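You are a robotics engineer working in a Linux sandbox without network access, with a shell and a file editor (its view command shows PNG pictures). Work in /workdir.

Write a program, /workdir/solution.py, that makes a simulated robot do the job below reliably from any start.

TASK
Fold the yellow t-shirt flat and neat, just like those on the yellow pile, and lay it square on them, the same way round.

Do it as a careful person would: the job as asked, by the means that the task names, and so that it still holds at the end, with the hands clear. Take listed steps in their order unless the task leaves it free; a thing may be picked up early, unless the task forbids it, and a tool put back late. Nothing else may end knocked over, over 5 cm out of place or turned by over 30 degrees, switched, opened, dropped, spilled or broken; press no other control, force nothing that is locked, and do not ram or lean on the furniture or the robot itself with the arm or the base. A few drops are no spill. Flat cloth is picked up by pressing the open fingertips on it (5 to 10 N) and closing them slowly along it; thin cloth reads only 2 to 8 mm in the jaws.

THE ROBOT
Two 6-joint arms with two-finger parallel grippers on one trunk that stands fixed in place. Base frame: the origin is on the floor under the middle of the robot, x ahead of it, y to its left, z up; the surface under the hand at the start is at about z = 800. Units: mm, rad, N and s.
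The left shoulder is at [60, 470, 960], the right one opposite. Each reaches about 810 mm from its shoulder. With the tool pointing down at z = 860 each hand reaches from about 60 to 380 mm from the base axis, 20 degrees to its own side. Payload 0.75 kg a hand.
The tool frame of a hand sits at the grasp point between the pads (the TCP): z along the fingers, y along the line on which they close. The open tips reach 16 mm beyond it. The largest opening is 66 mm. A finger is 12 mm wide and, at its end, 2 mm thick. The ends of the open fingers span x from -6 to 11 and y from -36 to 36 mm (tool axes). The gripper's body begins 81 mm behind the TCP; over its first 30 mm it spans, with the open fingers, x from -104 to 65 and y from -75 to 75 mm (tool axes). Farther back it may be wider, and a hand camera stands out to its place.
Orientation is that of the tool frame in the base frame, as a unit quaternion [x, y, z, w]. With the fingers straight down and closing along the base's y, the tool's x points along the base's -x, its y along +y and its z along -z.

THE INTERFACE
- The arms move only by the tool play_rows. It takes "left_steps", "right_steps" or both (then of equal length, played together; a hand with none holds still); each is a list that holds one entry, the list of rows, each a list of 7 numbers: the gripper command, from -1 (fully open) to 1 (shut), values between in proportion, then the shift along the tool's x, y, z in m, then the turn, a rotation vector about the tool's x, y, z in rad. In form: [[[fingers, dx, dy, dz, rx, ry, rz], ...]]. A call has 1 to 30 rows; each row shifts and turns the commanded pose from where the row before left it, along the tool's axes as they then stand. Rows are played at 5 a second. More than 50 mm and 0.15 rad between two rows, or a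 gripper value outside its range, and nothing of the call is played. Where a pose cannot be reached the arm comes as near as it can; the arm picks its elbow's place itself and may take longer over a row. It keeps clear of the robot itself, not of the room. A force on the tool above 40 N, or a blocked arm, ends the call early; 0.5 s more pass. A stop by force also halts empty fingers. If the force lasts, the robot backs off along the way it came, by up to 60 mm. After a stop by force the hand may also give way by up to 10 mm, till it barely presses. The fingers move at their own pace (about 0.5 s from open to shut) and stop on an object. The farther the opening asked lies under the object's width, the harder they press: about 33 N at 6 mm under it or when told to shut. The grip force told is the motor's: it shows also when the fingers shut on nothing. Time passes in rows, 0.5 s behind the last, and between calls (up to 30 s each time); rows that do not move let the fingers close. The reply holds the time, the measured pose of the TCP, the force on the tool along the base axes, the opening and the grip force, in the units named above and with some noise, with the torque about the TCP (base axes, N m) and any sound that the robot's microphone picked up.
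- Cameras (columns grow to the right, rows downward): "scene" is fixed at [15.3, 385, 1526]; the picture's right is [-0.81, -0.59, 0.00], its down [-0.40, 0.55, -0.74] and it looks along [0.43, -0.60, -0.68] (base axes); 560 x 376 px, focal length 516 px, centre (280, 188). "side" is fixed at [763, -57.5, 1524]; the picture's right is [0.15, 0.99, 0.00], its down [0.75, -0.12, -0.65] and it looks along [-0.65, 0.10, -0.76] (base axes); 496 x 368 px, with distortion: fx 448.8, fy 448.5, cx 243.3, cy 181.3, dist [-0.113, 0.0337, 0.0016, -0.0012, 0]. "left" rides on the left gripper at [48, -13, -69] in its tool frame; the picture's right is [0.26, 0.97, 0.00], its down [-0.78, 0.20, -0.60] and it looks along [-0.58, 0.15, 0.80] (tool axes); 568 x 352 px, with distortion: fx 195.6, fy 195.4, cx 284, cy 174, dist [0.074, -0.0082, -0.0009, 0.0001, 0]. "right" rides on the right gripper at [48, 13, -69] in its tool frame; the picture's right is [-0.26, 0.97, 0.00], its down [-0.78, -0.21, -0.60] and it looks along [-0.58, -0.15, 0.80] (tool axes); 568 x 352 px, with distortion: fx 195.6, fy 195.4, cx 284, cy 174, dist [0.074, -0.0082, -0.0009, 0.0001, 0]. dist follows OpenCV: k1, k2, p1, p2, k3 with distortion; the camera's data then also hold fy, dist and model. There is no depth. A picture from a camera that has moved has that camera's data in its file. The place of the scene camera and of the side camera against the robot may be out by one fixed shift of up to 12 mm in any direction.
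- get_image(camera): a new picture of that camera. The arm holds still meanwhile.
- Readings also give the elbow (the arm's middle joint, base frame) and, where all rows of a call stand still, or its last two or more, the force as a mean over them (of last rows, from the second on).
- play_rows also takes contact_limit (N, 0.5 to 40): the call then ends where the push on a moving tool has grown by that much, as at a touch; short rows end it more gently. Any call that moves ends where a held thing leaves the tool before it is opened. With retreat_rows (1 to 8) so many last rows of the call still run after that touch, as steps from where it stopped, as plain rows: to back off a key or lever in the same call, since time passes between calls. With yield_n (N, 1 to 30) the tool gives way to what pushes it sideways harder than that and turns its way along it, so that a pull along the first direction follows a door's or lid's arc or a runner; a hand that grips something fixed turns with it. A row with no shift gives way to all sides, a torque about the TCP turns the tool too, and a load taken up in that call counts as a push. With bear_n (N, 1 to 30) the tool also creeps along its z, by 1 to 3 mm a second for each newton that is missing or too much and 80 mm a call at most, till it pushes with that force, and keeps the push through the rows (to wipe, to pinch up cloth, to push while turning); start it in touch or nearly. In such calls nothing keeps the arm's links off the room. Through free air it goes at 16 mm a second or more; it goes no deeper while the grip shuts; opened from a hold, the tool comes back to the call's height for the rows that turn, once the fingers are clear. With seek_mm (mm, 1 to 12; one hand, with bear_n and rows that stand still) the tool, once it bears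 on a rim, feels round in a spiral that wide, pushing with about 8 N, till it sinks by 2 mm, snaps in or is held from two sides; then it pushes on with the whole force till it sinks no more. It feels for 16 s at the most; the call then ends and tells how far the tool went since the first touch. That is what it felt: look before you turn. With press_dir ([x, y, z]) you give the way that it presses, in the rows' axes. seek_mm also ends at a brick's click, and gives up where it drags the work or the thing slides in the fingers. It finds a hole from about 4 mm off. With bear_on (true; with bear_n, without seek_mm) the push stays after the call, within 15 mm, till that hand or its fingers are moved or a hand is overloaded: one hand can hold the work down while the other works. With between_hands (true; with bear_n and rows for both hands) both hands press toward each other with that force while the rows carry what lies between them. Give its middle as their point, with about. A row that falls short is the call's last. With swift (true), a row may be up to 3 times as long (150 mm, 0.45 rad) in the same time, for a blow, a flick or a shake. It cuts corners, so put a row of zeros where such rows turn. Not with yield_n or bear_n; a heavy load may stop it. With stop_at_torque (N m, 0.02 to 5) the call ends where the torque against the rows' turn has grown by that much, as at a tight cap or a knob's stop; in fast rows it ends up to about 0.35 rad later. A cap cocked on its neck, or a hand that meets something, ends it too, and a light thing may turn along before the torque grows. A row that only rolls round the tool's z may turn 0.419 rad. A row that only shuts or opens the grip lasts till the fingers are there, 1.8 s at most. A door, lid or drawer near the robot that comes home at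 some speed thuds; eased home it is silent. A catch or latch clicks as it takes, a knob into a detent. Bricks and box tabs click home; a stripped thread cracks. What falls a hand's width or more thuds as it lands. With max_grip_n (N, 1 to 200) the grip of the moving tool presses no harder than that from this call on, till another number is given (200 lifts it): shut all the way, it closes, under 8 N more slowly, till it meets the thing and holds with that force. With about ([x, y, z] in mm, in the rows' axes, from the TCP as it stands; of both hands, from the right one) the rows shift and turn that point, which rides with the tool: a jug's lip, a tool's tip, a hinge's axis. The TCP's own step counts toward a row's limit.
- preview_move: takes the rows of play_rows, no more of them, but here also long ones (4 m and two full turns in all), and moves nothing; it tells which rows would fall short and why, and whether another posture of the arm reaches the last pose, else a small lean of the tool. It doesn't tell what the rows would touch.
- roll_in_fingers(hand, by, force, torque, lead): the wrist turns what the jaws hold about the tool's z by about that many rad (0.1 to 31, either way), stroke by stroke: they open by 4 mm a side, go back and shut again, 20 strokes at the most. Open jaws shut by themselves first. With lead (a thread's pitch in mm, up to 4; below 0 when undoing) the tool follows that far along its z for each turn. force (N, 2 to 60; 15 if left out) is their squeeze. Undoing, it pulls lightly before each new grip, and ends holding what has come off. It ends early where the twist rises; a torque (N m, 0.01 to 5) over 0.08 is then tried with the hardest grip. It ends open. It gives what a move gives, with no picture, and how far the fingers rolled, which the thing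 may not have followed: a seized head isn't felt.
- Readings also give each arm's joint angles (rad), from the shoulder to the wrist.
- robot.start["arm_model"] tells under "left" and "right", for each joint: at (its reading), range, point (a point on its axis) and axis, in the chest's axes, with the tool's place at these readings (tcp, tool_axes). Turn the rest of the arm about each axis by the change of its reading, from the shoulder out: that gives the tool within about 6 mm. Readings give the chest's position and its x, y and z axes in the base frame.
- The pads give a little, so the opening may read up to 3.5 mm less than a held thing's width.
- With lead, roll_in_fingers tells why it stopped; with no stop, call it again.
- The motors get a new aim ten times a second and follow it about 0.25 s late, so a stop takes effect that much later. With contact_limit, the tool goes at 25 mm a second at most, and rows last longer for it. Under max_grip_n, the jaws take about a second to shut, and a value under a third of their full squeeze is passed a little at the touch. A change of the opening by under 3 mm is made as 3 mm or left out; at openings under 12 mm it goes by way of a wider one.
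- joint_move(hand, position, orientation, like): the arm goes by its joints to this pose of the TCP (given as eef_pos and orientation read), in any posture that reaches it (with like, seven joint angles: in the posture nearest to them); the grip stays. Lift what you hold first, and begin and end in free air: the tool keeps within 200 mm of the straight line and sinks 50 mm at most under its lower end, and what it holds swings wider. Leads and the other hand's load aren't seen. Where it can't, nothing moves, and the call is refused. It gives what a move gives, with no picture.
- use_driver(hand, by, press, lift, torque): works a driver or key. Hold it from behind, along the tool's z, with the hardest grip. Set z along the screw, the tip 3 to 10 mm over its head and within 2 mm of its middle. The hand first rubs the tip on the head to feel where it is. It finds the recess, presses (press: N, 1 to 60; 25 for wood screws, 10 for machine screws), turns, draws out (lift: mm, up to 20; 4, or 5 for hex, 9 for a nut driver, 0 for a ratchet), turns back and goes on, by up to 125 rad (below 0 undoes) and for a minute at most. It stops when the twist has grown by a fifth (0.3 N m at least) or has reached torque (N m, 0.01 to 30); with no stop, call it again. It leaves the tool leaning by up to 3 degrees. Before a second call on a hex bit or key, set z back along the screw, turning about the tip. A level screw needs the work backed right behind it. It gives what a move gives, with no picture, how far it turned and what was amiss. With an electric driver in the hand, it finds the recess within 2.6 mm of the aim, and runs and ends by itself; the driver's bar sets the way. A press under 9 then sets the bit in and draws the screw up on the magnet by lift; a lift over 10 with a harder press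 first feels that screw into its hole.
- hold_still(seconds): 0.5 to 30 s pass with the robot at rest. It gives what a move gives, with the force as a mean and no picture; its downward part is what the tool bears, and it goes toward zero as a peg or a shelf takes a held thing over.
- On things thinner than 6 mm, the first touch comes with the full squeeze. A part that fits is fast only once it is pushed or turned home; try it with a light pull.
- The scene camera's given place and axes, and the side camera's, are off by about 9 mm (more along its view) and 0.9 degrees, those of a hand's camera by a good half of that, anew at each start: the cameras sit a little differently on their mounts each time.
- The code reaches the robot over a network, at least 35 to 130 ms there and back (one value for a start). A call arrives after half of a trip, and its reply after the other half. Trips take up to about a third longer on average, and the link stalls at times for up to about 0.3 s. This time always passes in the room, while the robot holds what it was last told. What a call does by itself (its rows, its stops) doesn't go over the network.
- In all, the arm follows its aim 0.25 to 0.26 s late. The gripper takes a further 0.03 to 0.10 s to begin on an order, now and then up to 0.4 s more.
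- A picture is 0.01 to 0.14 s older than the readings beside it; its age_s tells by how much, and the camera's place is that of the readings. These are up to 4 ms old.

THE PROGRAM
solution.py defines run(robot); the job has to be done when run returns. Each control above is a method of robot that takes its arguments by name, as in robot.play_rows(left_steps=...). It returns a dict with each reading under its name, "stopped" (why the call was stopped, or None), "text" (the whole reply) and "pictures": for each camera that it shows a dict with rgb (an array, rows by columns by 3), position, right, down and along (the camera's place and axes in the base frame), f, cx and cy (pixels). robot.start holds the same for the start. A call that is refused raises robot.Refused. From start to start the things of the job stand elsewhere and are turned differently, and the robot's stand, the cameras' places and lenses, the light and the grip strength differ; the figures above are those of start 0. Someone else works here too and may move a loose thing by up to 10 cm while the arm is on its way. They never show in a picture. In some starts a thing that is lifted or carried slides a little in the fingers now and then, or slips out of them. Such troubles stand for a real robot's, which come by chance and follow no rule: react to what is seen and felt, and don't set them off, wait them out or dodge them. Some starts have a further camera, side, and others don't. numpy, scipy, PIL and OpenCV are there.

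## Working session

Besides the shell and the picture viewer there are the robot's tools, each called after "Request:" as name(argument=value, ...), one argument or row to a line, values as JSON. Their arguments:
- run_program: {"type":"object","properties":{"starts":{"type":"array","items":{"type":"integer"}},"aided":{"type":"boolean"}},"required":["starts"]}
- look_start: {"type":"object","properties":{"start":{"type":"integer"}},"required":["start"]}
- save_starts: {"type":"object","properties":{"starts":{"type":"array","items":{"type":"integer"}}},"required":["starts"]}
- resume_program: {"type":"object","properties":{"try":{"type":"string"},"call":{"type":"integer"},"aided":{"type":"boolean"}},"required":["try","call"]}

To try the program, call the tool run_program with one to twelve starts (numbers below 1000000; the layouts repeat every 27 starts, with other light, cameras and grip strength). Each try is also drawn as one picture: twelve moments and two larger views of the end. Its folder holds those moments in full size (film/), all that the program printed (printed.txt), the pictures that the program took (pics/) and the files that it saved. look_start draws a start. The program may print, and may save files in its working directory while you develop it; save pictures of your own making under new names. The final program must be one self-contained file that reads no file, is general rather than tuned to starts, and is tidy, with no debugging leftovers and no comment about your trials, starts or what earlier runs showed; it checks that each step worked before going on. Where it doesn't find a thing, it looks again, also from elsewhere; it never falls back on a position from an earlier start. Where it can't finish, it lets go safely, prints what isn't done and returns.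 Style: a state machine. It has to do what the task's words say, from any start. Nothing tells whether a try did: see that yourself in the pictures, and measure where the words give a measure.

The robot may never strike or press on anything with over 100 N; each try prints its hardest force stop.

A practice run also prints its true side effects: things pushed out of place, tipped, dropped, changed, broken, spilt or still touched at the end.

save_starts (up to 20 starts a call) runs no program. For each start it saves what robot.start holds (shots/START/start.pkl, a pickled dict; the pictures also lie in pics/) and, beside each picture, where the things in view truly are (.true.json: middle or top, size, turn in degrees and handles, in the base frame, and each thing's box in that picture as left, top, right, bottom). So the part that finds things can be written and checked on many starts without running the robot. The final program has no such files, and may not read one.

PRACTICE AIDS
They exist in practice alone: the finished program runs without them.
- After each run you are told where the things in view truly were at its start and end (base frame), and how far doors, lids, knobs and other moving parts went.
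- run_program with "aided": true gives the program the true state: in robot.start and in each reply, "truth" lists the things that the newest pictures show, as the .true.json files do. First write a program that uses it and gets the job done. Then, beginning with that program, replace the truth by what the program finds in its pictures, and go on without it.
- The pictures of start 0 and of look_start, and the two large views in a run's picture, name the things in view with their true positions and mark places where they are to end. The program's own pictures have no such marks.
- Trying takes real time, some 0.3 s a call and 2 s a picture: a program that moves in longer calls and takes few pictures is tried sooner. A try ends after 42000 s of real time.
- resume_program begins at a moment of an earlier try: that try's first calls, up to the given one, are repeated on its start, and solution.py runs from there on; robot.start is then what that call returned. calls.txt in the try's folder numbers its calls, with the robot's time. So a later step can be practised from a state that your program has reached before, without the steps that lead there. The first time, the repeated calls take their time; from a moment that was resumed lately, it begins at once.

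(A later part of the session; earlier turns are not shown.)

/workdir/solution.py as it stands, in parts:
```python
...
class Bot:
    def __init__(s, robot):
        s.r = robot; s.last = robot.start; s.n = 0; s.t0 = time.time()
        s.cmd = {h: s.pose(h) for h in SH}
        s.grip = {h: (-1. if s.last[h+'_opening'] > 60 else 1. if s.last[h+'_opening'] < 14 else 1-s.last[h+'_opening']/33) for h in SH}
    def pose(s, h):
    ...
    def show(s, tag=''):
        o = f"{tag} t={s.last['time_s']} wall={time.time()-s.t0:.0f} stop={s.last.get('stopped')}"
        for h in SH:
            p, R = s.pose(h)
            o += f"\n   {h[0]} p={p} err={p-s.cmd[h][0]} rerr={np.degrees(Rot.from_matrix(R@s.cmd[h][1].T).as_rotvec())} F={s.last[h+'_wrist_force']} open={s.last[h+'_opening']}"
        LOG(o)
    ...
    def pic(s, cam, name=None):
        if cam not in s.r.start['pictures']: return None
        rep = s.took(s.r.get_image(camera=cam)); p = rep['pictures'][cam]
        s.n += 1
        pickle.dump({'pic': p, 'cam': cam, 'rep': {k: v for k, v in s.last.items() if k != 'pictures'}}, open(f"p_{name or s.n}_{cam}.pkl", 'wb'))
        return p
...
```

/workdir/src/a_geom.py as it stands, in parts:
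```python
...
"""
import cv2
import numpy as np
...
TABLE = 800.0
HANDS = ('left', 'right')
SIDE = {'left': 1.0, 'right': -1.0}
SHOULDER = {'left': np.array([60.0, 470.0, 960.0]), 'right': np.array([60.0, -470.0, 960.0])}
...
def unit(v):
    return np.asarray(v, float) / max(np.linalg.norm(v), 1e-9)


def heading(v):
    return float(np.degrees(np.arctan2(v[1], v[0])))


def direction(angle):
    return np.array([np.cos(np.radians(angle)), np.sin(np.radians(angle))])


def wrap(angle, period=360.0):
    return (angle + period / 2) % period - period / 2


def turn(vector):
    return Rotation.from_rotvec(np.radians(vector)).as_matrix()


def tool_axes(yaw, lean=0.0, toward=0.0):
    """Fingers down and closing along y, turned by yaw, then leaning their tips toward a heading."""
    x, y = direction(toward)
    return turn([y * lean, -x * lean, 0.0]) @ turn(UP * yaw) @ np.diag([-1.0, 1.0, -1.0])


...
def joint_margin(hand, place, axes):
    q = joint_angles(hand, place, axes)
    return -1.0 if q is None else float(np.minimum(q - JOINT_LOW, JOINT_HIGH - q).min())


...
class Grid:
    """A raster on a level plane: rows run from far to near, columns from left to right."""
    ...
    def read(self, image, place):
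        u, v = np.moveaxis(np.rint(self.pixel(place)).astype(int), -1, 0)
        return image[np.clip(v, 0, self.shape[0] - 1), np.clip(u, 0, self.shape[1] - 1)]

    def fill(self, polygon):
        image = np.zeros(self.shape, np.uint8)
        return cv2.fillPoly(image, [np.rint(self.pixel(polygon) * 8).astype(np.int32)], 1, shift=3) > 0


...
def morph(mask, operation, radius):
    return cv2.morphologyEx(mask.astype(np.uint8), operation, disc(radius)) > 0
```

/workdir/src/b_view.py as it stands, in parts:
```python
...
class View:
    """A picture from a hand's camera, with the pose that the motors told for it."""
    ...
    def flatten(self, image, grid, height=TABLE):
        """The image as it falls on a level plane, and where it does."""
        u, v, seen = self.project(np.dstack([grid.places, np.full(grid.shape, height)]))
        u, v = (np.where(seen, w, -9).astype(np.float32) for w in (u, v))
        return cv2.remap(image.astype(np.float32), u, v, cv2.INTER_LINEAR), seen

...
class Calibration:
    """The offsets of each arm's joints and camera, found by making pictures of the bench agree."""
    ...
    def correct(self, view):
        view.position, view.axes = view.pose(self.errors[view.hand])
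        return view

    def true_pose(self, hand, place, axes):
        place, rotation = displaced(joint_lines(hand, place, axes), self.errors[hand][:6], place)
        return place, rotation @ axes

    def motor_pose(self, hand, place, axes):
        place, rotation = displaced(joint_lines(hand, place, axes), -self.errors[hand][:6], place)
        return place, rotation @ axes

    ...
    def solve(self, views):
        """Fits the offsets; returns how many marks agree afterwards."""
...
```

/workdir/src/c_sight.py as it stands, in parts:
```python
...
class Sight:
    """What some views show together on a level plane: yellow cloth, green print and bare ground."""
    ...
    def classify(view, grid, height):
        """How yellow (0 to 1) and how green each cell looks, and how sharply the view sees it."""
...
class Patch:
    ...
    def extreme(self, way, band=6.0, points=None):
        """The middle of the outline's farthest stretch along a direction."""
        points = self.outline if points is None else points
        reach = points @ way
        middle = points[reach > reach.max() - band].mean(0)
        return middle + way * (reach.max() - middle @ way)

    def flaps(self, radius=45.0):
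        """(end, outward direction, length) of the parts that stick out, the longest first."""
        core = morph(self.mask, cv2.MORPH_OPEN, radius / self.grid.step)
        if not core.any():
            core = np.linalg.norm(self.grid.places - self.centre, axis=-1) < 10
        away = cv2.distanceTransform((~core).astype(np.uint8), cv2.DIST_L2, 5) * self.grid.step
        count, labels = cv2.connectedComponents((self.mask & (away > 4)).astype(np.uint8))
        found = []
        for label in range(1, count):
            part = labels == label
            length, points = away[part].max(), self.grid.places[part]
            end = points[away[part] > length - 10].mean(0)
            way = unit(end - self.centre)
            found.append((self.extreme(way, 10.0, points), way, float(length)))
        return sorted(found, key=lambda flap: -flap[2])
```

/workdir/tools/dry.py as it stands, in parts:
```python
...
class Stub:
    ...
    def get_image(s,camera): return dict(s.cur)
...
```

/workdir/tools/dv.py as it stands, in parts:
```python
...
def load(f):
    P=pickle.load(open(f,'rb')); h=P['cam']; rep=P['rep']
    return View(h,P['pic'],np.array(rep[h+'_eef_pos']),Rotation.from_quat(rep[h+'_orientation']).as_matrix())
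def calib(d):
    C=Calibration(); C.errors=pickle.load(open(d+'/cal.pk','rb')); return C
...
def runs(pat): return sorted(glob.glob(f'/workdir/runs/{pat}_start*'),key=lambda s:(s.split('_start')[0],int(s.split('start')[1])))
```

View /workdir/view/a.png

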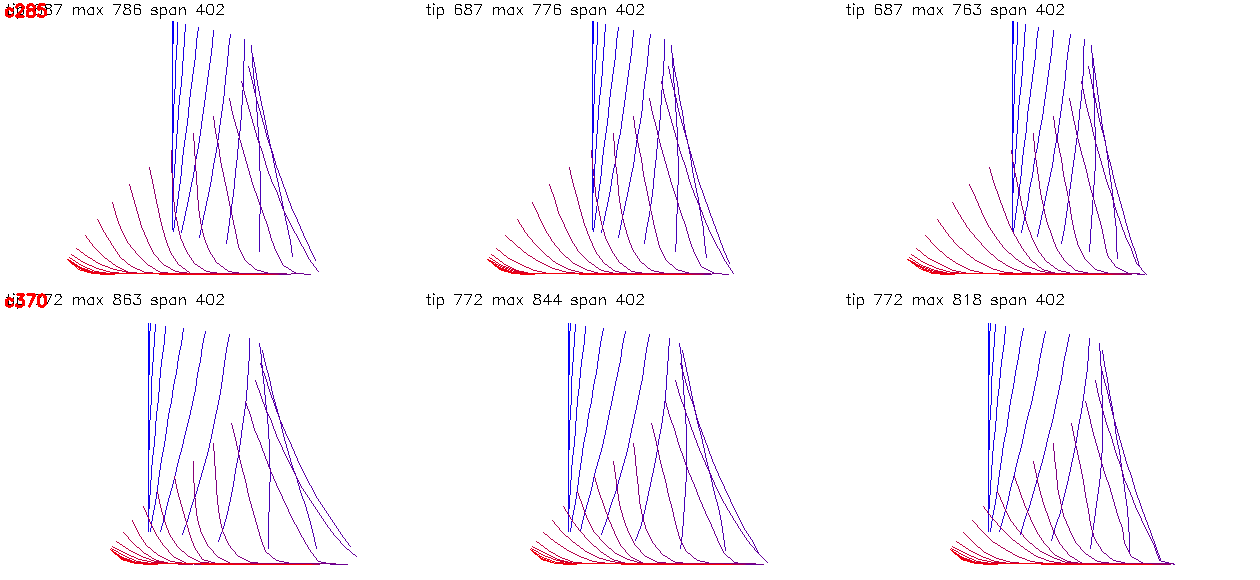

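```bash
cd /workdir; export OMP_NUM_THREADS=1; sed -i 's/^import cv2$/from typing import NamedTuple\n\nimport cv2/' src/a_geom.py; cat > src/d_arms.py <<'E'


# ---------------------------------------------------------------- moving

OPEN, SHUT = 66.0, 0.0
FINGERTIP = 16.0
FAST, STEADY, SLOW = 480.0, 240.0, 130.0


class Trouble(Exception):
    """A step did not work."""


class Pose(NamedTuple):
    """Where the fingertips truly are, how the tool is turned and leans, and the opening."""
    x: float
    y: float
    z: float
    yaw: float = 0.0
    lean_x: float = 0.0
    lean_y: float = 0.0
    grip: float = OPEN

    @classmethod
    def of(cls, tcp, axes, grip):
        lean = unit(axes[:2, 2]) * np.degrees(np.arccos(np.clip(-axes[2, 2], -1, 1)))
        upright = turn([-lean[1], lean[0], 0.0]) @ axes
        return cls(*(tcp + FINGERTIP * axes[:, 2]), heading(-upright[:, 0]), *lean, grip)

    @property
    def place(self):
        return np.array([self.x, self.y])

    @property
    def lean(self):
        return np.array([self.lean_x, self.lean_y])

    @property
    def frame(self):
        axes = tool_axes(self.yaw, np.linalg.norm(self.lean), heading(self.lean))
        return np.array(self[:3]) - FINGERTIP * axes[:, 2], axes

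    def at(self, place, z, **changes):
        return self._replace(x=place[0], y=place[1], z=z, **changes)

    def moved(self, shift=(0.0, 0.0), rise=0.0, **changes):
        return self.at(self.place + shift, self.z + rise, **changes)

    def leaning(self, lean):
        return self._replace(lean_x=lean[0], lean_y=lean[1])


def outward(hand, place):
    return unit(np.asarray(place)[:2] - SHOULDER[hand][:2])


def reaches(hand, pose):
    return joint_margin(hand, *pose.frame) > 0.08


def within_reach(hand, pose):
    """The pose, leaning away from the shoulder as far as it has to."""
    for extra in np.arange(0.0, 112.0, 2.0):
        trial = pose.leaning(pose.lean + outward(hand, pose.place) * extra)
        if reaches(hand, trial):
            return trial
    raise Trouble(f'the {hand} hand cannot reach {np.round(pose[:3])}')


def placed(hand, x, y, z, yaw=0.0, lean=0.0, grip=OPEN):
    return Pose(x, y, z, yaw, *(outward(hand, (x, y)) * lean), grip)


def mirrored(x, y, z, yaw=0.0, lean=0.0, grip=OPEN):
    """Poses for both hands; y and yaw are the left one's."""
    return {hand: placed(hand, x, SIDE[hand] * y, z, SIDE[hand] * yaw, lean, grip) for hand in HANDS}


class Arms:
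    """Queues straight moves between poses and plays them as rows."""

    def __init__(self, robot):
        self.robot, self.reading = robot, dict(robot.start)
        self.calibration = Calibration()
        self.queue = []
        self.start_from_reading({hand: self.opening(hand) for hand in HANDS})

    def measured(self, hand):
        return (np.array(self.reading[hand + '_eef_pos'], float),
                Rotation.from_quat(self.reading[hand + '_orientation']).as_matrix())

    def actual(self, hand):
        return Pose.of(*self.calibration.true_pose(hand, *self.measured(hand)), self.opening(hand))

    def opening(self, hand):
        return float(self.reading[hand + '_opening'])

    def force(self, hand):
        return np.array(self.reading[hand + '_wrist_force'], float)

    def start_from_reading(self, grips):
        self.aim = {hand: self.measured(hand) for hand in HANDS}
        self.goal = {}
        for hand in HANDS:
            pose = self.actual(hand)
            waist = heading(outward(hand, pose.place))
            self.goal[hand] = pose._replace(yaw=waist + wrap(pose.yaw - waist), grip=grips[hand])

    def to(self, poses, speed=STEADY, rows=1):
        start = self.goal
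        end = {hand: within_reach(hand, poses[hand]) if hand in poses else start[hand] for hand in HANDS}
        for hand in poses:
            change = np.subtract(end[hand], start[hand])
            length = max(np.linalg.norm(change[:3]), 5.8 * np.linalg.norm(change[3:6]))
            rows = max(rows, int(np.ceil(5 * length / speed - 1e-6)))
        for share in np.arange(1, rows + 1) / rows:
            row = dict(start)
            for hand in poses:
                row[hand] = within_reach(hand, Pose(*(np.array(start[hand]) * (1 - share) + np.array(end[hand]) * share)))
            self.queue.append(row)
        self.goal = end
        return self

    def shift(self, hands, shift=(0.0, 0.0), rise=0.0, speed=STEADY, rows=1, **changes):
        return self.to({hand: self.goal[hand].moved(shift, rise, **changes) for hand in hands}, speed, rows)

    def wait(self, rows=1):
        return self.to({}, rows=rows)

    def play(self):
        queue, self.queue = self.queue, []
        for first in range(0, len(queue), 28):
            self.play_rows(queue[first:first + 28])

    def play_rows(self, queue):
        steps, aim = {hand: [] for hand in HANDS}, dict(self.aim)
        for row in queue:
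            for hand in HANDS:
                place, axes = aim[hand]
                new_place, new_axes = self.calibration.motor_pose(hand, *row[hand].frame)
                shift = axes.T @ (new_place - place) / 1000
                rotation = Rotation.from_matrix(axes.T @ new_axes).as_rotvec()
                shift *= min(1.0, 0.148 / (np.linalg.norm(shift) + 1e-9))
                rotation *= min(1.0, 0.44 / (np.linalg.norm(rotation) + 1e-9))
                steps[hand].append([float(np.clip(1 - 2 * row[hand].grip / OPEN, -1, 1)), *shift.tolist(), *rotation.tolist()])
                aim[hand] = place + axes @ shift * 1000, axes @ Rotation.from_rotvec(rotation).as_matrix()
        rows = np.array(steps['left'] + steps['right'])
        swift = np.linalg.norm(rows[:, 1:4], axis=1).max() > 0.0497 or np.linalg.norm(rows[:, 4:], axis=1).max() > 0.149
        try:
            reply = self.robot.play_rows(left_steps=[steps['left']], right_steps=[steps['right']], swift=bool(swift))
        except self.robot.Refused as refusal:
            self.goal = {hand: Pose.of(*self.calibration.true_pose(hand, *self.aim[hand]), queue[0][hand].grip)
                         for hand in HANDS}
            raise Trouble(f'a move was refused: {refusal}')
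        self.reading.update(reply)
        self.aim = aim
        behind = max(np.linalg.norm(self.measured(hand)[0] - aim[hand][0]) for hand in HANDS)
        if reply['stopped'] or behind > 55:
            self.start_from_reading({hand: SHUT if self.opening(hand) < 20 else self.opening(hand) for hand in HANDS})
            raise Trouble(reply['stopped'] or 'a move fell short')

    def view(self, hand):
        reply = self.robot.get_image(camera=hand)
        self.reading.update(reply)
        return self.calibration.correct(View(hand, reply['pictures'][hand], *self.measured(hand)))

    def views(self, poses):
        self.to(poses, FAST).wait().play()
        return [self.view(hand) for hand in poses]


# ---------------------------------------------------------------- handling cloth

class Grasp(NamedTuple):
    """A place on the cloth's rim, the direction out of the cloth, and how the fingers take it."""
    rim: np.ndarray
    way: np.ndarray
    yaw_near: float = 0.0
    bite: float = 30.0
    clearance: float = 20.0
    floor: float = TABLE


def pinch_pose(hand, grasp):
    """Level fingertips either side of the rim, as upright and as square to it as the arm allows."""
    options = sorted((lean + 1.5 * abs(askew), lean, askew) for lean in range(0, 47, 3) for askew in range(-40, 41, 10))
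    for _, lean, askew in options:
        way = direction(heading(grasp.way) + askew)
        middle = grasp.rim + way * (grasp.clearance - grasp.bite) / 2
        across = np.array([-way[1], way[0]])
        across *= 1.0 if across @ outward(hand, middle) > 0 else -1.0
        yaw = grasp.yaw_near + wrap(heading(way) - 90 - grasp.yaw_near, 180)
        for yaw in (yaw, yaw - 180 * np.sign(yaw)):
            pose = Pose(*middle, grasp.floor + 6 * np.sin(np.radians(lean)), yaw, *(across * lean), grasp.bite + grasp.clearance)
            if reaches(hand, pose.moved(rise=-PRESS)) and reaches(hand, pose.moved(rise=25.0)):
                return pose
    return None


PRESS = 11.0
HELD = 1.5


def pinch(arms, grasps, hover=50.0):
    """Presses the open fingertips down across the rims and closes them slowly."""
    poses = {hand: pinch_pose(hand, grasp) for hand, grasp in grasps.items()}
    if None in poses.values():
        raise Trouble('the cloth is out of reach')
    arms.to({hand: pose.moved(rise=hover + 40) for hand, pose in poses.items()}, FAST)
    arms.to({hand: pose.moved(rise=hover) for hand, pose in poses.items()}).play()
    pressed = {hand: pose.moved(-outward(hand, pose.place) * 0.4 * PRESS, -PRESS) for hand, pose in poses.items()}
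    closed = {hand: pose.moved(-grasps[hand].way * pose.grip / 5, grip=SHUT) for hand, pose in pressed.items()}
    try:
        arms.to(pressed, SLOW).wait().to(closed, rows=5).wait().play()
    except Trouble as trouble:
        if 'left the tool' not in str(trouble):
            raise
        arms.to(closed, rows=2).wait(2).play()
    arms.goal = {**arms.goal, **closed}
    check_hold(arms, grasps)
    return {hand: arms.actual(hand).place for hand in grasps}


def check_hold(arms, hands):
    for hand in hands:
        if arms.opening(hand) < HELD:
            raise Trouble(f'the {hand} hand holds no cloth')


def let_go(arms, away, opening=45.0):
    """Opens the hands and draws them up and off the cloth, each in its direction."""
    arms.shift(away, rise=1.0, grip=opening).wait()
    arms.to({hand: arms.goal[hand].moved(way * 25, 35) for hand, way in away.items()}, SLOW + 60)
    arms.shift(away, rise=60.0, speed=FAST, grip=OPEN)
    return arms
E
cat > src/e_job.py <<'E'


# ---------------------------------------------------------------- the job

AHEAD, LEFT = np.array([1.0, 0.0]), np.array([0.0, 1.0])


class Job:
    def __init__(self, robot):
        self.arms = Arms(robot)
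        self.edge = 300.0
        self.shirt = None

    # ------------------------------------------------------------ looking

    def survey(self, thorough=False):
        """Looks at the work area, from a second place too where the shirt's outline is hidden."""
        stands = [mirrored(self.edge + 35, 135, 1165, 0, 10), mirrored(self.edge + 110, 200, 1115, -90, 5)]
        views = []
        for stand in stands:
            views += self.arms.views(stand)
            patches = self.shirt_patches(views)
            if patches and patches[0].hidden < 0.02 and not thorough:
                break
        if not patches:
            raise Trouble('the shirt is not in view')
        self.shirt = patches[0]
        return self.shirt

    def shirt_patches(self, views):
        grid = Grid(self.edge - 30, self.edge + 540, -520, 460, 2.0)
        return [patch for patch in Sight(views, grid).patches() if abs(patch.centre[1]) < 420]

    def find_edge(self, views):
        """The x of the bench's near edge: coming from the middle, the first place where the wood ends."""
        grid = Grid(150, 640, -260, 260, 2.0)
        wood = []
        for view in views:
            light, seen = view.flatten(view.rgb.sum(-1), grid)
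            yellow, _, weight = Sight.classify(view, grid, TABLE)
            usable = seen & (yellow < 0.3)
            middle = usable & (weight > 0) & (grid.places[..., 0] > 420)
            if middle.sum() > 500:
                wood.append(np.where(usable, light / np.median(light[middle]), np.nan))
        level = np.ma.median(np.ma.masked_invalid(np.hstack(wood)), axis=1).filled(0)
        drop = np.maximum(level[:-4] - level[4:], 0) / (level[:-4] + 0.1) * (level[:-4] > 0.7)
        row = int(np.argmax(drop > 0.6 * drop.max()))
        row += int(np.argmax(drop[row:row + 6])) + 2
        return float(grid.places[row, 0, 0])

    # ------------------------------------------------------------ states

    def calibrate(self):
        stands = [(310, 135, 1165, 0, 10), (450, 200, 985, 0, 0), (420, 200, 1090, -90, 0),
                  (420, 200, 1190, -165, 30), (400, 240, 1060, 50, 0), (400, 400, 1090, -50, 0), (380, 560, 1090, 0, 0)]
        views = [view for stand in stands for view in self.arms.views(mirrored(*stand))]
        self.agreed = self.arms.calibration.solve(views)
        self.edge = self.find_edge(views[:8])
        self.shirt = self.shirt_patches(views)[0]
        return 'hang_out'

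    def hang_out(self):
        """Lifts the shirt by the flap that sticks out most and lays it across the bench as a band."""
        arms, hand = self.arms, 'right'
        end, way, _ = self.shirt.flaps()[0]
        arms.to({'left': placed('left', self.edge + 60, 330, 1100)}, FAST).queue.clear()
        arms.goal['left'] = arms.goal['left']
        pinch(arms, {hand: Grasp(end, way, bite=40.0, clearance=20.0)}, hover=60.0)
        held = arms.goal[hand]
        yaw = held.yaw + wrap(-90 - heading(way)) + self.twist
        x = max(445.0, self.edge + 125)
        arms.shift([hand], rise=150.0, speed=FAST)
        arms.to({hand: placed(hand, x, -240, 1135, yaw, 30, SHUT)}, FAST)
        arms.to({hand: placed(hand, x, -250, 1335, yaw, 70, SHUT)}, FAST).wait().play()
        check_hold(arms, [hand])
        for dx, y, z, lean in ((0, -190, 1232, 55), (-10, -40, 1027, 35), (-20, 150, 835, 40)):
            arms.to({hand: placed(hand, x + dx, y, z, yaw, lean, SHUT)}, STEADY + 40)
        let_go(arms, {hand: LEFT * 0.3}).play()
        self.survey()
        return 'spread'

    def tauten(self, x, z, half, yaw, lean):
        """Draws the hands apart until the cloth between them is taut; returns half their distance."""
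        arms = self.arms
        for _ in range(9):
            arms.to(mirrored(x, half, z, yaw, lean, SHUT), FAST).wait(2).play()
            check_hold(arms, HANDS)
            pull = (arms.force('right')[1] - arms.force('left')[1]) / 2
            if pull > 6.5:
                return half - (pull - 5.0)
            half += 8.0
        return half

    def spread(self):
        """Takes the band by both ends, lets the body hang and lays it with the hem away from the robot."""
        arms, shirt = self.arms, self.shirt
        ends = {hand: shirt.extreme(LEFT * SIDE[hand], 12.0) for hand in HANDS}
        held = pinch(arms, {hand: Grasp(ends[hand], unit(ends[hand] - shirt.centre), bite=36.0) for hand in HANDS})
        half = np.linalg.norm(held['left'] - held['right']) / 2
        far = min(self.edge + 370, 690.0)
        arms.shift(HANDS, rise=40.0)
        arms.to(mirrored(self.edge + 200, half - 25, 1000, 0, 20, SHUT), FAST)
        half = self.tauten(far - 60, 1215, half - 5, 0, 50)
        for x, z, lean in ((far, 1160, 55), (far - 150, 1000, 30), (far - 300, 880, 10), (far - 365, 825, 0)):
            arms.to(mirrored(x, half, z, 0, lean, SHUT), STEADY + 40)
        let_go(arms, {hand: LEFT * SIDE[hand] for hand in HANDS}).play()
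        self.survey()
        return 'turn_over'

    def turn_over(self):
        """Takes the far corners, swings the shirt out and lays it with these corners near the robot."""
        arms, shirt = self.arms, self.shirt
        ways = {hand: direction(45 * SIDE[hand]) for hand in HANDS}
        corners = {hand: shirt.extreme(direction(30 * SIDE[hand]), 5.0) for hand in HANDS}
        if np.linalg.norm(corners['left'] - corners['right']) < 220:
            raise Trouble('no hem in sight')
        held = pinch(arms, {hand: Grasp(corners[hand], ways[hand], -45 * SIDE[hand], bite=34.0, clearance=14.0) for hand in HANDS})
        half = np.linalg.norm(held['left'] - held['right']) / 2
        path = SWING_NEAR + (SWING_FAR - SWING_NEAR) * (self.edge + 35 - SWING_NEAR[-1, 0]) / (SWING_FAR - SWING_NEAR)[-1, 0]
        arms.shift(HANDS, rise=40.0)
        arms.to(mirrored(self.edge + 250, half - 12, 1030, -75, 30, SHUT), FAST)
        half = self.tauten(*path[0, :2], half - 5, -90, path[0, 2])
        for x, z, lean, yaw in path[1:]:
            arms.to(mirrored(x, half, z, yaw, lean, SHUT), 730.0)
        let_go(arms, {hand: direction(135 * SIDE[hand]) for hand in HANDS}).play()
        self.survey(thorough=True)
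        return 'done'


# x, z, lean and yaw of the hands, one row each, for a bench that begins near and one that begins farther off
SWING_NEAR = np.array([(494, 1300, 75, -90), (529, 1295, 77, -90), (600, 1287, 82, -90), (669, 1266, 88, -90),
                       (659, 1231, 80, -90), (626, 1166, 66, -92), (556, 1090, 52, -98), (459, 1025, 38, -106),
                       (378, 959, 26, -114), (321, 881, 16, -122), (285, 822, 8, -130)], float)
SWING_FAR = np.array([(447, 1283, 75, -90), (489, 1275, 77, -90), (594, 1265, 82, -90), (688, 1246, 90, -90),
                      (680, 1228, 84, -90), (657, 1145, 68, -92), (598, 1047, 52, -98), (505, 982, 38, -106),
                      (437, 925, 26, -114), (396, 866, 16, -122), (370, 822, 8, -130)], float)
E
python3 - <<'E'
import re
s=open('/workdir/src/e_job.py').read()
s=s.replace("""        arms.to({'left': placed('left', self.edge + 60, 330, 1100)}, FAST).queue.clear()
        arms.goal['left'] = arms.goal['left']
""","")
open('/workdir/src/e_job.py','w').write(s)
s=open('/workdir/src/c_sight.py').read()
s=s.replace('''    def flaps(self, radius=45.0):
        """(end, outward direction, length) of the parts that stick out, the longest first."""
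        core = morph(self.mask, cv2.MORPH_OPEN, radius / self.grid.step)
        if not core.any():
            core = np.linalg.norm(self.grid.places - self.centre, axis=-1) < 10
''','''    def flaps(self):
        """(end, outward direction, length) of the parts that stick out, the longest first."""
        depth = cv2.distanceTransform(np.pad(self.mask, 1).astype(np.uint8), cv2.DIST_L2, 5).max()
        core = morph(self.mask, cv2.MORPH_OPEN, min(0.85 * depth, 75 / self.grid.step))
''')
open('/workdir/src/c_sight.py','w').write(s)
E
cat > dev/hooks.py <<'E'


# ================================================================ DEV ONLY
import pickle, time, os, traceback
np.set_printoptions(precision=1, suppress=True, linewidth=220)
DEV = dict(state='', n=0, t0=time.time(), calls=0)
def LOG(*a):
    with open('log.txt', 'a') as f: print(*a, file=f)
_play, _view = Arms.play_rows, Arms.view
def play_rows(self, queue):
    t = self.reading['time_s']; DEV['calls'] += 1; err = None
    try: _play(self, queue)
    except Trouble as e: err = e
    o = f"  #{DEV['calls']} rows={len(queue)} t={self.reading['time_s']} dt={self.reading['time_s']-t:.1f} wall={time.time()-DEV['t0']:.0f}"
    for h in HANDS:
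        if queue[0][h] != queue[-1][h] or queue[-1][h].grip < 1:
            a = self.actual(h); g = queue[-1][h]
            o += f"\n      {h[0]} {np.array(g[:6]).round().astype(int).tolist()} err={np.subtract(a[:3], g[:3])} F={self.force(h)} open={a.grip}"
    extra = [l for l in self.reading['text'].split('\n') if not l.startswith(('time_s', 'left', 'right', 'chest', 'stops so far'))]
    LOG(o, extra or '', err or '')
    if err: raise err
def view(self, hand):
    v = _view(self, hand); DEV['n'] += 1; DEV['calls'] += 1
    pickle.dump({'pic': v.picture, 'cam': hand, 'rep': {k: x for k, x in self.reading.items() if k != 'pictures'}}, open(f"v{DEV['n']:03d}_{DEV['state']}_{hand}.pkl", 'wb'))
    return v
Arms.play_rows, Arms.view = play_rows, view
def peek(job, cam):
    if cam in job.arms.robot.start['pictures'] or cam in HANDS:
        p = job.arms.robot.get_image(camera=cam)['pictures'][cam]; DEV['calls'] += 1
        cv2.imwrite(f"k{DEV['calls']:03d}_{DEV['state']}_{cam}.png", p['rgb'][..., ::-1])
def save(job, state):
    d = {k: v for k, v in vars(job).items() if k != 'arms' and isinstance(v, (int, float, str, tuple, list, dict, np.ndarray))}
    pickle.dump(dict(job=d, errors=job.arms.calibration.errors, aim=job.arms.aim, goal={h: tuple(p) for h, p in job.arms.goal.items()}, state=state, calls=DEV['calls'], n=DEV['n'],
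                     key=[job.arms.reading[k] for k in ('time_s', 'left_eef_pos', 'right_eef_pos')]), open(f"s{DEV['calls']:03d}_{state}.pk", 'wb'))
    pickle.dump(job.arms.calibration.errors, open('cal.pk', 'wb'))
def restore(job):
    import glob
    r = job.arms.reading; best = None
    if r['time_s'] < 1: return None
    for f in sorted(glob.glob('/workdir/runs/*/s[0-9]*.pk')):
        D = pickle.load(open(f, 'rb')); k = D['key']
        e = abs(k[0]-r['time_s'])*.3+np.abs(np.subtract(k[1], r['left_eef_pos'])).sum()+np.abs(np.subtract(k[2], r['right_eef_pos'])).sum()
        if best is None or e < best[0]: best = e, f, D
    e, f, D = best; LOG('restored', f, e); print('restored', f, round(e, 1))
    vars(job).update(D['job']); job.arms.calibration.errors = D['errors']; job.arms.aim = D['aim']; job.arms.goal = {h: Pose(*p) for h, p in D['goal'].items()}
    DEV['calls'], DEV['n'] = D['calls'], D['n']
    return D['state']
def note(job, state):
    DEV['state'] = state; save(job, state); LOG('==', state, 'call', DEV['calls'], 't', job.arms.reading['time_s'])
    for t in job.arms.reading.get('truth', []):
        if t['name'] == 'yellow t-shirt': LOG('   truth', np.array(t['own_corners'], int).tolist(), 'neck', t['neck'], 'open', t['lies_open'])
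E
cat > dev/r1.py <<'E'
def run(robot):
    job = Job(robot); state = restore(job) or 'calibrate'
    print(os.getcwd(), os.path.exists('/workdir/runs'))
    job.twist = [45, 60, 35][int(robot.start['left_eef_pos'][0]) % 3]; print('twist', job.twist)
    while state != 'done':
        note(job, state)
        try: state = getattr(job, state)()
        except Trouble as e:
            print(state, 'TROUBLE', e); LOG('TROUBLE', e); job.arms.queue.clear(); return
    note(job, state); print('edge', job.edge, job.agreed)
E
cat > tools/build.sh <<'E'
#!/bin/bash
cd /workdir; cat src/[a-y]_*.py dev/hooks.py dev/$1.py > solution.py; python3 -m py_compile solution.py && echo built
E
chmod +x tools/build.sh; tools/build.sh r1
cat > /tmp/s7.py <<'E'
exec(open('/workdir/tools/dv.py').read())
known=pickle.load(open('/workdir/dev/ref.pkl','rb'))[4]
for d in runs('007'):
    C=calib(d); V=[C.correct(load(f'{d}/p_cal{k}_{h}.pkl')) for k in (0,1,2,3) for h in HANDS]
    J=Job.__new__(Job); J.edge=J.find_edge(V); p=J.shirt_patches(V)[0]; st=int(d.split('start')[1])
    print(st,J.edge,np.array(known[st]),[(e,round(heading(w)),round(l)) for e,w,l in p.flaps()[:2]])
E
python3 /tmp/s7.py
```

```text
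built
0 272.0 [0. 0.] [(array([ 453.7, -264.2]), -86, 42), (array([ 562.1, -167.3]), -8, 34)]
1 278.0 [  0. 100.] [(array([506.8, -62.9]), -83, 54), (array([606.2,  51.4]), -2, 33)]
2 272.0 [0. 0.] [(array([ 480.5, -282.6]), -98, 37), (array([ 610.5, -209. ]), -17, 31)]
4 274.0 [0. 0.] [(array([ 626., -105.]), -2, 50), (array([ 514.7, -209.9]), -84, 40)]
5 266.0 [ -0. -50.] [(array([ 444.3, -210.4]), -96, 40), (array([ 569., -128.]), -14, 25)]
6 270.0 [ -0. 100.] [(array([ 437.9, -168.7]), -110, 47), (array([ 570. , -127.6]), -41, 26)]
7 268.0 [0. 0.] [(array([ 470.8, -184.3]), -97, 30), (array([ 597.6, -101.9]), -11, 22)]
8 268.0 [0. 0.] [(array([ 575.5, -204.1]), -13, 41), (array([ 457.8, -286. ]), -90, 34)]
9 268.0 [-0. -0.] [(array([ 548.1, -184.4]), -79, 41), (array([642.1, -78.2]), -1, 39)]
11 268.0 [  0. -50.] [(array([ 557.8, -257. ]), -66, 46), (array([ 626.9, -127. ]), 13, 44)]
13 268.0 [  -0. -100.] [(array([ 450.9, -310.8]), -106, 43), (array([ 589.6, -258.9]), -27, 40)]
14 272.0 [0. 0.] [(array([ 646.3, -176.9]), -3, 39), (array([ 542.6, -279.9]), -81, 32)]
```

```bash
cd /workdir; export OMP_NUM_THREADS=1; python3 - <<'E'
s=open('/workdir/src/c_sight.py').read()
i=s.index('    def flaps(self):')
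s=s[:i]+'''    def flaps(self):
        """(end, outward direction, score) of the parts that stick out; those between two notches come first."""
        ring = resampled(self.outline, 3.0)
        hull = cv2.convexHull(ring.astype(np.float32))
        depth = np.array([cv2.pointPolygonTest(hull, point, True) for point in ring.tolist()])
        around = np.arange(1, 34)
        found = []
        for i in np.flatnonzero(depth < 2.0):
            before, after = (i - around) % len(ring), (i + around) % len(ring)
            notches = np.array([before[np.argmax(depth[before] + around * 0.05)], after[np.argmax(depth[after] + around * 0.05)]])
            root, chord = ring[notches].mean(0), np.diff(ring[notches], axis=0)[0]
            way = unit([chord[1], -chord[0]])
            way *= np.sign(way @ (ring[i] - root) + 1e-9)
            part = ring[np.concatenate([before, after])]
            middle = part[np.argmin(np.abs((part - root) @ unit(chord)) + 1e3 * ((part - root) @ way < 0))]
            length = (middle - root) @ way
            found.append((middle, way, 3 * depth[notches].min() + 40 * length / (np.linalg.norm(chord) + 20)))
        flaps = []
        for flap in sorted(found, key=lambda flap: -flap[2]):
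            if all(np.linalg.norm(flap[0] - other[0]) > 60 for other in flaps):
                flaps.append(flap)
        return flaps


def resampled(outline, step):
    """A closed outline, smoothed a little, with evenly spaced points."""
    ring = sum(np.roll(outline, shift, 0) for shift in range(-2, 3)) / 5
    ring = np.vstack([ring, ring[:1]])
    run = np.concatenate([[0.0], np.cumsum(np.linalg.norm(np.diff(ring, axis=0), axis=1))])
    return np.column_stack([np.interp(np.arange(0, run[-1], step), run, column) for column in ring.T])
'''
open('/workdir/src/c_sight.py','w').write(s)
E
python3 /tmp/s7.py; sed -i 's/(0,1,2,3)/(0,)/; s/J.edge=J.find_edge(V)/J.edge=270/' /tmp/s7.py;  python3 /tmp/s7.py
cat > tools/dry.py <<'E'
"""dry-run against a kinematic stub that serves stored pictures warped to the asked pose (flat world)"""
import sys, pickle, json, os, numpy as np
src=open('/workdir/solution.py').read()
g={}; exec(src,g); Rot=g['Rotation']
class Stub:
    class Refused(Exception): pass
    def __init__(s):
        s.start=pickle.load(open('/workdir/shots/0/start.pkl','rb')); s.cur=dict(s.start); s.cur['text']=''; s.cur['stopped']=None
    def play_rows(s,**k):
        for h in ('left','right'):
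            p=np.array(s.cur[h+'_eef_pos'],float); R=Rot.from_quat(s.cur[h+'_orientation']).as_matrix(); rows=k[h+'_steps'][0]; n=len(rows); assert n<=30
            f=3 if k.get('swift') else 1
            for r in rows:
                assert np.linalg.norm(r[1:4])<=0.05*f and np.linalg.norm(r[4:])<=0.15*f and abs(r[0])<=1,r
                p=p+R@np.array(r[1:4])*1000; R=R@Rot.from_rotvec(r[4:]).as_matrix()
            s.cur[h+'_eef_pos']=p; s.cur[h+'_orientation']=Rot.from_matrix(R).as_quat(); s.cur[h+'_opening']=max(4.5,33*(1-rows[-1][0]))
            s.cur[h+'_wrist_force']=[0,-7*g['SIDE'][h],0]
        s.cur['time_s']=round(s.cur['time_s']+n*.2+.6,1); return dict(s.cur)
    def get_image(s,camera): return dict(s.cur)
os.makedirs('/tmp/dry',exist_ok=True); os.chdir('/tmp/dry'); os.system('rm -f /tmp/dry/*')
def patch(poly):
    G=g['Grid'](200,950,-800,460,2.); S=g['Sight']([],G); S.seen[:]=True; S.yellow=G.fill(np.array(poly,float)); return S.patches()[0]
def job(E):
    J=g['Job'](Stub()); J.edge=E; J.twist=45; J.survey=lambda thorough=False: [J.arms.to(s,480).wait().play() for s in [g['mirrored'](E+35,135,1165,0,10)]+[g['mirrored'](E+110,200,1115,-90,5)]*thorough]
    return J
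exec(open(sys.argv[1] if os.path.isabs(sys.argv[1]) else '/workdir/'+sys.argv[1]).read())
E
cat > /tmp/d1.py <<'E'
for E in (270,320,370):
    J=job(E)
    for st in [(310, 135, 1165, 0, 10), (450, 200, 985, 0, 0), (420, 200, 1090, -90, 0),(420, 200, 1190, -165, 30), (400, 240, 1060, 50, 0), (400, 400, 1090, -50, 0), (380, 560, 1090, 0, 0)]: J.arms.to(g['mirrored'](*st),480).wait().play()
    c=np.array([E+230,-100]); J.shirt=patch(c+np.array([(100,70),(100,-50),(40,-50),(40,-110),(-40,-110),(-40,-50),(-100,-50),(-100,70)])); J.hang_out()
    x=max(445,E+125); J.shirt=patch([(x-20,170),(x+90,0),(x,-285),(x-70,0)]); J.spread()
    f=min(E+370,690)-10; J.shirt=patch([(f,165),(f,-165),(E,-165),(E,165)]); J.turn_over(); print(E,J.arms.reading['time_s'])
E
tools/build.sh r1; python3 tools/dry.py /tmp/d1.py; tail -48 /tmp/dry/log.txt | cut -c1-70
```

```text
0 272.0 [0. 0.] [(array([ 440.1, -260. ]), -94, 95), (array([ 338.7, -155.5]), -161, 26)]
1 278.0 [  0. 100.] [(array([506.9, -61.8]), -82, 127), (array([604.6,  44.6]), -13, 27)]
2 272.0 [0. 0.] [(array([ 454.2, -270.5]), -113, 80), (array([ 395.6, -129.8]), 166, 22)]
4 274.0 [0. 0.] [(array([ 514.2, -209.1]), -82, 86), (array([ 624.8, -102. ]), -5, 39)]
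5 266.0 [ -0. -50.] [(array([ 437.7, -207.4]), -99, 91), (array([554.2, -83.2]), 17, 33)]
6 270.0 [ -0. 100.] [(array([ 423.1, -155.3]), -118, 97), (array([574.3, -68.7]), 3, 22)]
7 268.0 [0. 0.] [(array([ 442.1, -170.4]), -114, 70), (array([587.6, -64.7]), 12, 27)]
8 268.0 [0. 0.] [(array([ 441.3, -281.6]), -96, 55), (array([ 356.3, -148.6]), 170, 41)]
9 268.0 [-0. -0.] [(array([ 525.6, -181.1]), -89, 92), (array([642. , -78.7]), -8, 25)]
11 268.0 [  0. -50.] [(array([ 554.7, -256. ]), -66, 102), (array([ 615.2, -111.3]), 20, 25)]
13 268.0 [  -0. -100.] [(array([ 429.8, -297.1]), -118, 84), (array([ 391.1, -145.2]), 156, 31)]
14 272.0 [0. 0.] [(array([ 542.3, -279.1]), -79, 54), (array([ 420.3, -173.5]), -173, 24)]
0 270 [0. 0.] [(array([ 434.6, -259.3]), -94, 88), (array([378.1, -54. ]), 112, 37)]
1 270 [  0. 100.] [(array([510.9, -59.1]), -75, 138), (array([608.4,  62. ]), -25, 54)]
2 270 [0. 0.] [(array([ 492.7, -280.7]), -95, 116), (array([ 608.1, -152.2]), 19, 21)]
4 270 [0. 0.] [(array([ 516.7, -205.9]), -82, 85), (array([500.6,  15.1]), 51, 81)]
5 270 [ -0. -50.] [(array([ 447.8, -209.2]), -86, 100), (array([ 569., -135.]), -34, 83)]
6 270 [ -0. 100.] [(array([ 432.2, -163.7]), -119, 140), (array([ 557.7, -139.3]), -54, 126)]
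7 270 [0. 0.] [(array([ 595.3, -113.8]), -38, 105), (array([ 479.9, -182. ]), -84, 49)]
8 270 [0. 0.] [(array([ 546. , -103.3]), 38, 116), (array([ 456.1, -284. ]), -91, 109)]
9 270 [-0. -0.] [(array([654.4, -68. ]), 21, 151), (array([ 544.6, -185.1]), -80, 90)]
11 270 [  0. -50.] [(array([ 553.1, -256.6]), -69, 110), (array([ 638.6, -129.2]), 33, 93)]
13 270 [  -0. -100.] [(array([ 454.9, -310. ]), -106, 121), (array([ 555.9, -274. ]), -64, 91)]
14 270 [0. 0.] [(array([ 654.6, -183.6]), 9, 86), (array([595.7, -69.8]), 47, 84)]
built
270 53.2
320 53.4
370 53.2
      r [400, -400, 1090, 50, 0, 0] err=[0. 0. 0.] F=[0. 7. 0.] open=6
  #53 rows=5 t=13.8 dt=1.6 wall=1
      l [380, 560, 1090, 0, 0, 0] err=[ 0. -0.  0.] F=[ 0. -7.  0.] op
      r [380, -560, 1090, 0, 0, 0] err=[0. 0. 0.] F=[0. 7. 0.] open=66
  #54 rows=6 t=15.6 dt=1.8 wall=1
      r [603, -200, 861, 0, 6, 0] err=[ 0. -0.  0.] F=[0. 7. 0.] open=
  #55 rows=10 t=18.2 dt=2.6 wall=1
      r [599, -190, 790, 0, 6, 0] err=[ 0. -0.  0.] F=[0. 7. 0.] open=
  #56 rows=9 t=20.6 dt=2.4 wall=1
      r [495, -250, 1335, 45, 62, 32] err=[-0. -0.  0.] F=[0. 7. 0.] o
  #57 rows=17 t=24.6 dt=4.0 wall=1
      r [475, 158, 931, 45, 28, 42] err=[ 0. -0.  0.] F=[0. 7. 0.] ope
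  #58 rows=6 t=26.4 dt=1.8 wall=1
      l [405, 135, 1165, 0, 10, -10] err=[0. 0. 0.] F=[ 0. -7.  0.] op
      r [405, -135, 1165, 0, 10, 10] err=[ 0. -0.  0.] F=[0. 7. 0.] op
  #59 rows=5 t=28.0 dt=1.6 wall=1
      l [477, 156, 850, 6, 0, 0] err=[0. 0. 0.] F=[ 0. -7.  0.] open=5
      r [495, -268, 850, -1, 0, 0] err=[ 0. -0.  0.] F=[0. 7. 0.] open
  #60 rows=10 t=30.6 dt=2.6 wall=1
      l [475, 148, 789, 6, 0, 0] err=[0. 0. 0.] F=[ 0. -7.  0.] open=4
      r [491, -259, 789, -1, 0, 0] err=[ 0. -0.  0.] F=[0. 7. 0.] open
  #61 rows=9 t=33.0 dt=2.4 wall=1
      l [630, 198, 1215, 0, 49, -23] err=[ 0.  0. -0.] F=[ 0. -7.  0.]
      r [630, -198, 1215, 0, 49, 23] err=[ 0. -0.  0.] F=[0. 7. 0.] op
  #62 rows=17 t=37.0 dt=4.0 wall=1
      l [325, 221, 921, 0, 0, 0] err=[0. 0. 0.] F=[ 0. -7.  0.] open=6
      r [325, -221, 921, 0, 0, 0] err=[-0. -0.  0.] F=[0. 7. 0.] open=
  #63 rows=4 t=38.4 dt=1.4 wall=1
      l [405, 135, 1165, 0, 10, -10] err=[-0.  0. -0.] F=[ 0. -7.  0.]
      r [405, -135, 1165, 0, 10, 10] err=[-0. -0.  0.] F=[0. 7. 0.] op
  #64 rows=5 t=40.0 dt=1.6 wall=1
      l [673, 153, 853, -45, 21, -21] err=[-0.  0. -0.] F=[ 0. -7.  0.
      r [673, -155, 853, 45, 21, 21] err=[ 0. -0.  0.] F=[0. 7. 0.] op
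  #65 rows=10 t=42.6 dt=2.6 wall=1
      l [662, 148, 792, -45, 21, -21] err=[-0.  0.  0.] F=[ 0. -7.  0.
      r [662, -150, 792, 45, 21, 21] err=[ 0. -0.  0.] F=[0. 7. 0.] op
  #66 rows=10 t=45.2 dt=2.6 wall=1
      l [428, 144, 1276, -90, 56, -50] err=[ 0.  0. -0.] F=[ 0. -7.  0
      r [428, -144, 1276, 90, 56, 50] err=[-0. -0.  0.] F=[0. 7. 0.] o
  #67 rows=15 t=48.8 dt=3.6 wall=1
      l [387, 160, 918, -130, 6, -6] err=[ 0.  0. -0.] F=[ 0. -7.  0.]
      r [387, -160, 918, 130, 6, 6] err=[-0. -0.  0.] F=[0. 7. 0.] ope
  #68 rows=9 t=51.2 dt=2.4 wall=1
      l [405, 135, 1165, 0, 10, -10] err=[ 0.  0. -0.] F=[ 0. -7.  0.]
      r [405, -135, 1165, 0, 10, 10] err=[-0. -0.  0.] F=[0. 7. 0.] op
  #69 rows=7 t=53.2 dt=2.0 wall=1
      l [480, 200, 1115, -90, 6, -4] err=[-0.  0. -0.] F=[ 0. -7.  0.]
      r [480, -200, 1115, 90, 6, 4] err=[-0. -0.  0.] F=[0. 7. 0.] ope
```

```bash
cd /workdir; export OMP_NUM_THREADS=1; python3 - <<'E'
s=open('/workdir/src/e_job.py').read()
s=s.replace('''    def shirt_patches(self, views):''','''    def circle(self, hand, place, z):
        """Views of a place from three sides."""
        side = SIDE[hand]
        stands = ((-110.0, 0.0, 0.0), (10.0, 75.0, -90.0), (10.0, -35.0, 80.0))
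        return [self.arms.views({hand: placed(hand, min(place[0] + dx, 560.0), place[1] + side * dy, z, side * yaw)})[0]
                for dx, dy, yaw in stands]

    def shirt_patches(self, views):''')
s=s.replace('''        end, way, _ = self.shirt.flaps()[0]
''','''        arms.to({'left': placed('left', self.edge + 60, 330, 1100)}, FAST)
        self.shirt = self.shirt_patches(self.circle(hand, self.shirt.centre, 1070.0))[0]
        end, way, _ = self.shirt.flaps()[0]
''')
s=s.replace("stands = [(310, 135, 1165, 0, 10), (450, 200, 985, 0, 0), (420, 200, 1090, -90, 0),\n                  (420, 200, 1190, -165, 30), (400, 240, 1060, 50, 0), (400, 400, 1090, -50, 0), (380, 560, 1090, 0, 0)]",
"stands = [(310, 135, 1165, 0, 10), (420, 200, 1090, -90, 0), (420, 200, 1190, -165, 30),\n                  (460, 160, 1000, -30, 0), (400, 240, 1060, 50, 0), (380, 560, 1090, 0, 0)]")
open('/workdir/src/e_job.py','w').write(s)
E
sed -i "s/    return J$/    J.shirt_patches=lambda v:[J.shirt]; J.arms.view=lambda h: None\n    return J/" tools/dry.py
tools/build.sh r1; python3 tools/dry.py /tmp/d1.py; python3 - <<'E'
import pickle
for s in range(27): print(s,[45,60,35][int(pickle.load(open(f'/workdir/shots/{s}/start.pkl','rb'))['left_eef_pos'][0])%3],end='; ')
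E
```

```text
built
270 60.8
320 60.8
370 60.6
0 35; 1 45; 2 45; 3 60; 4 60; 5 60; 6 45; 7 35; 8 35; 9 45; 10 60; 11 60; 12 45; 13 60; 14 35; 15 45; 16 45; 17 60; 18 45; 19 60; 20 35; 21 35; 22 45; 23 60; 24 60; 25 45; 26 60; 
```

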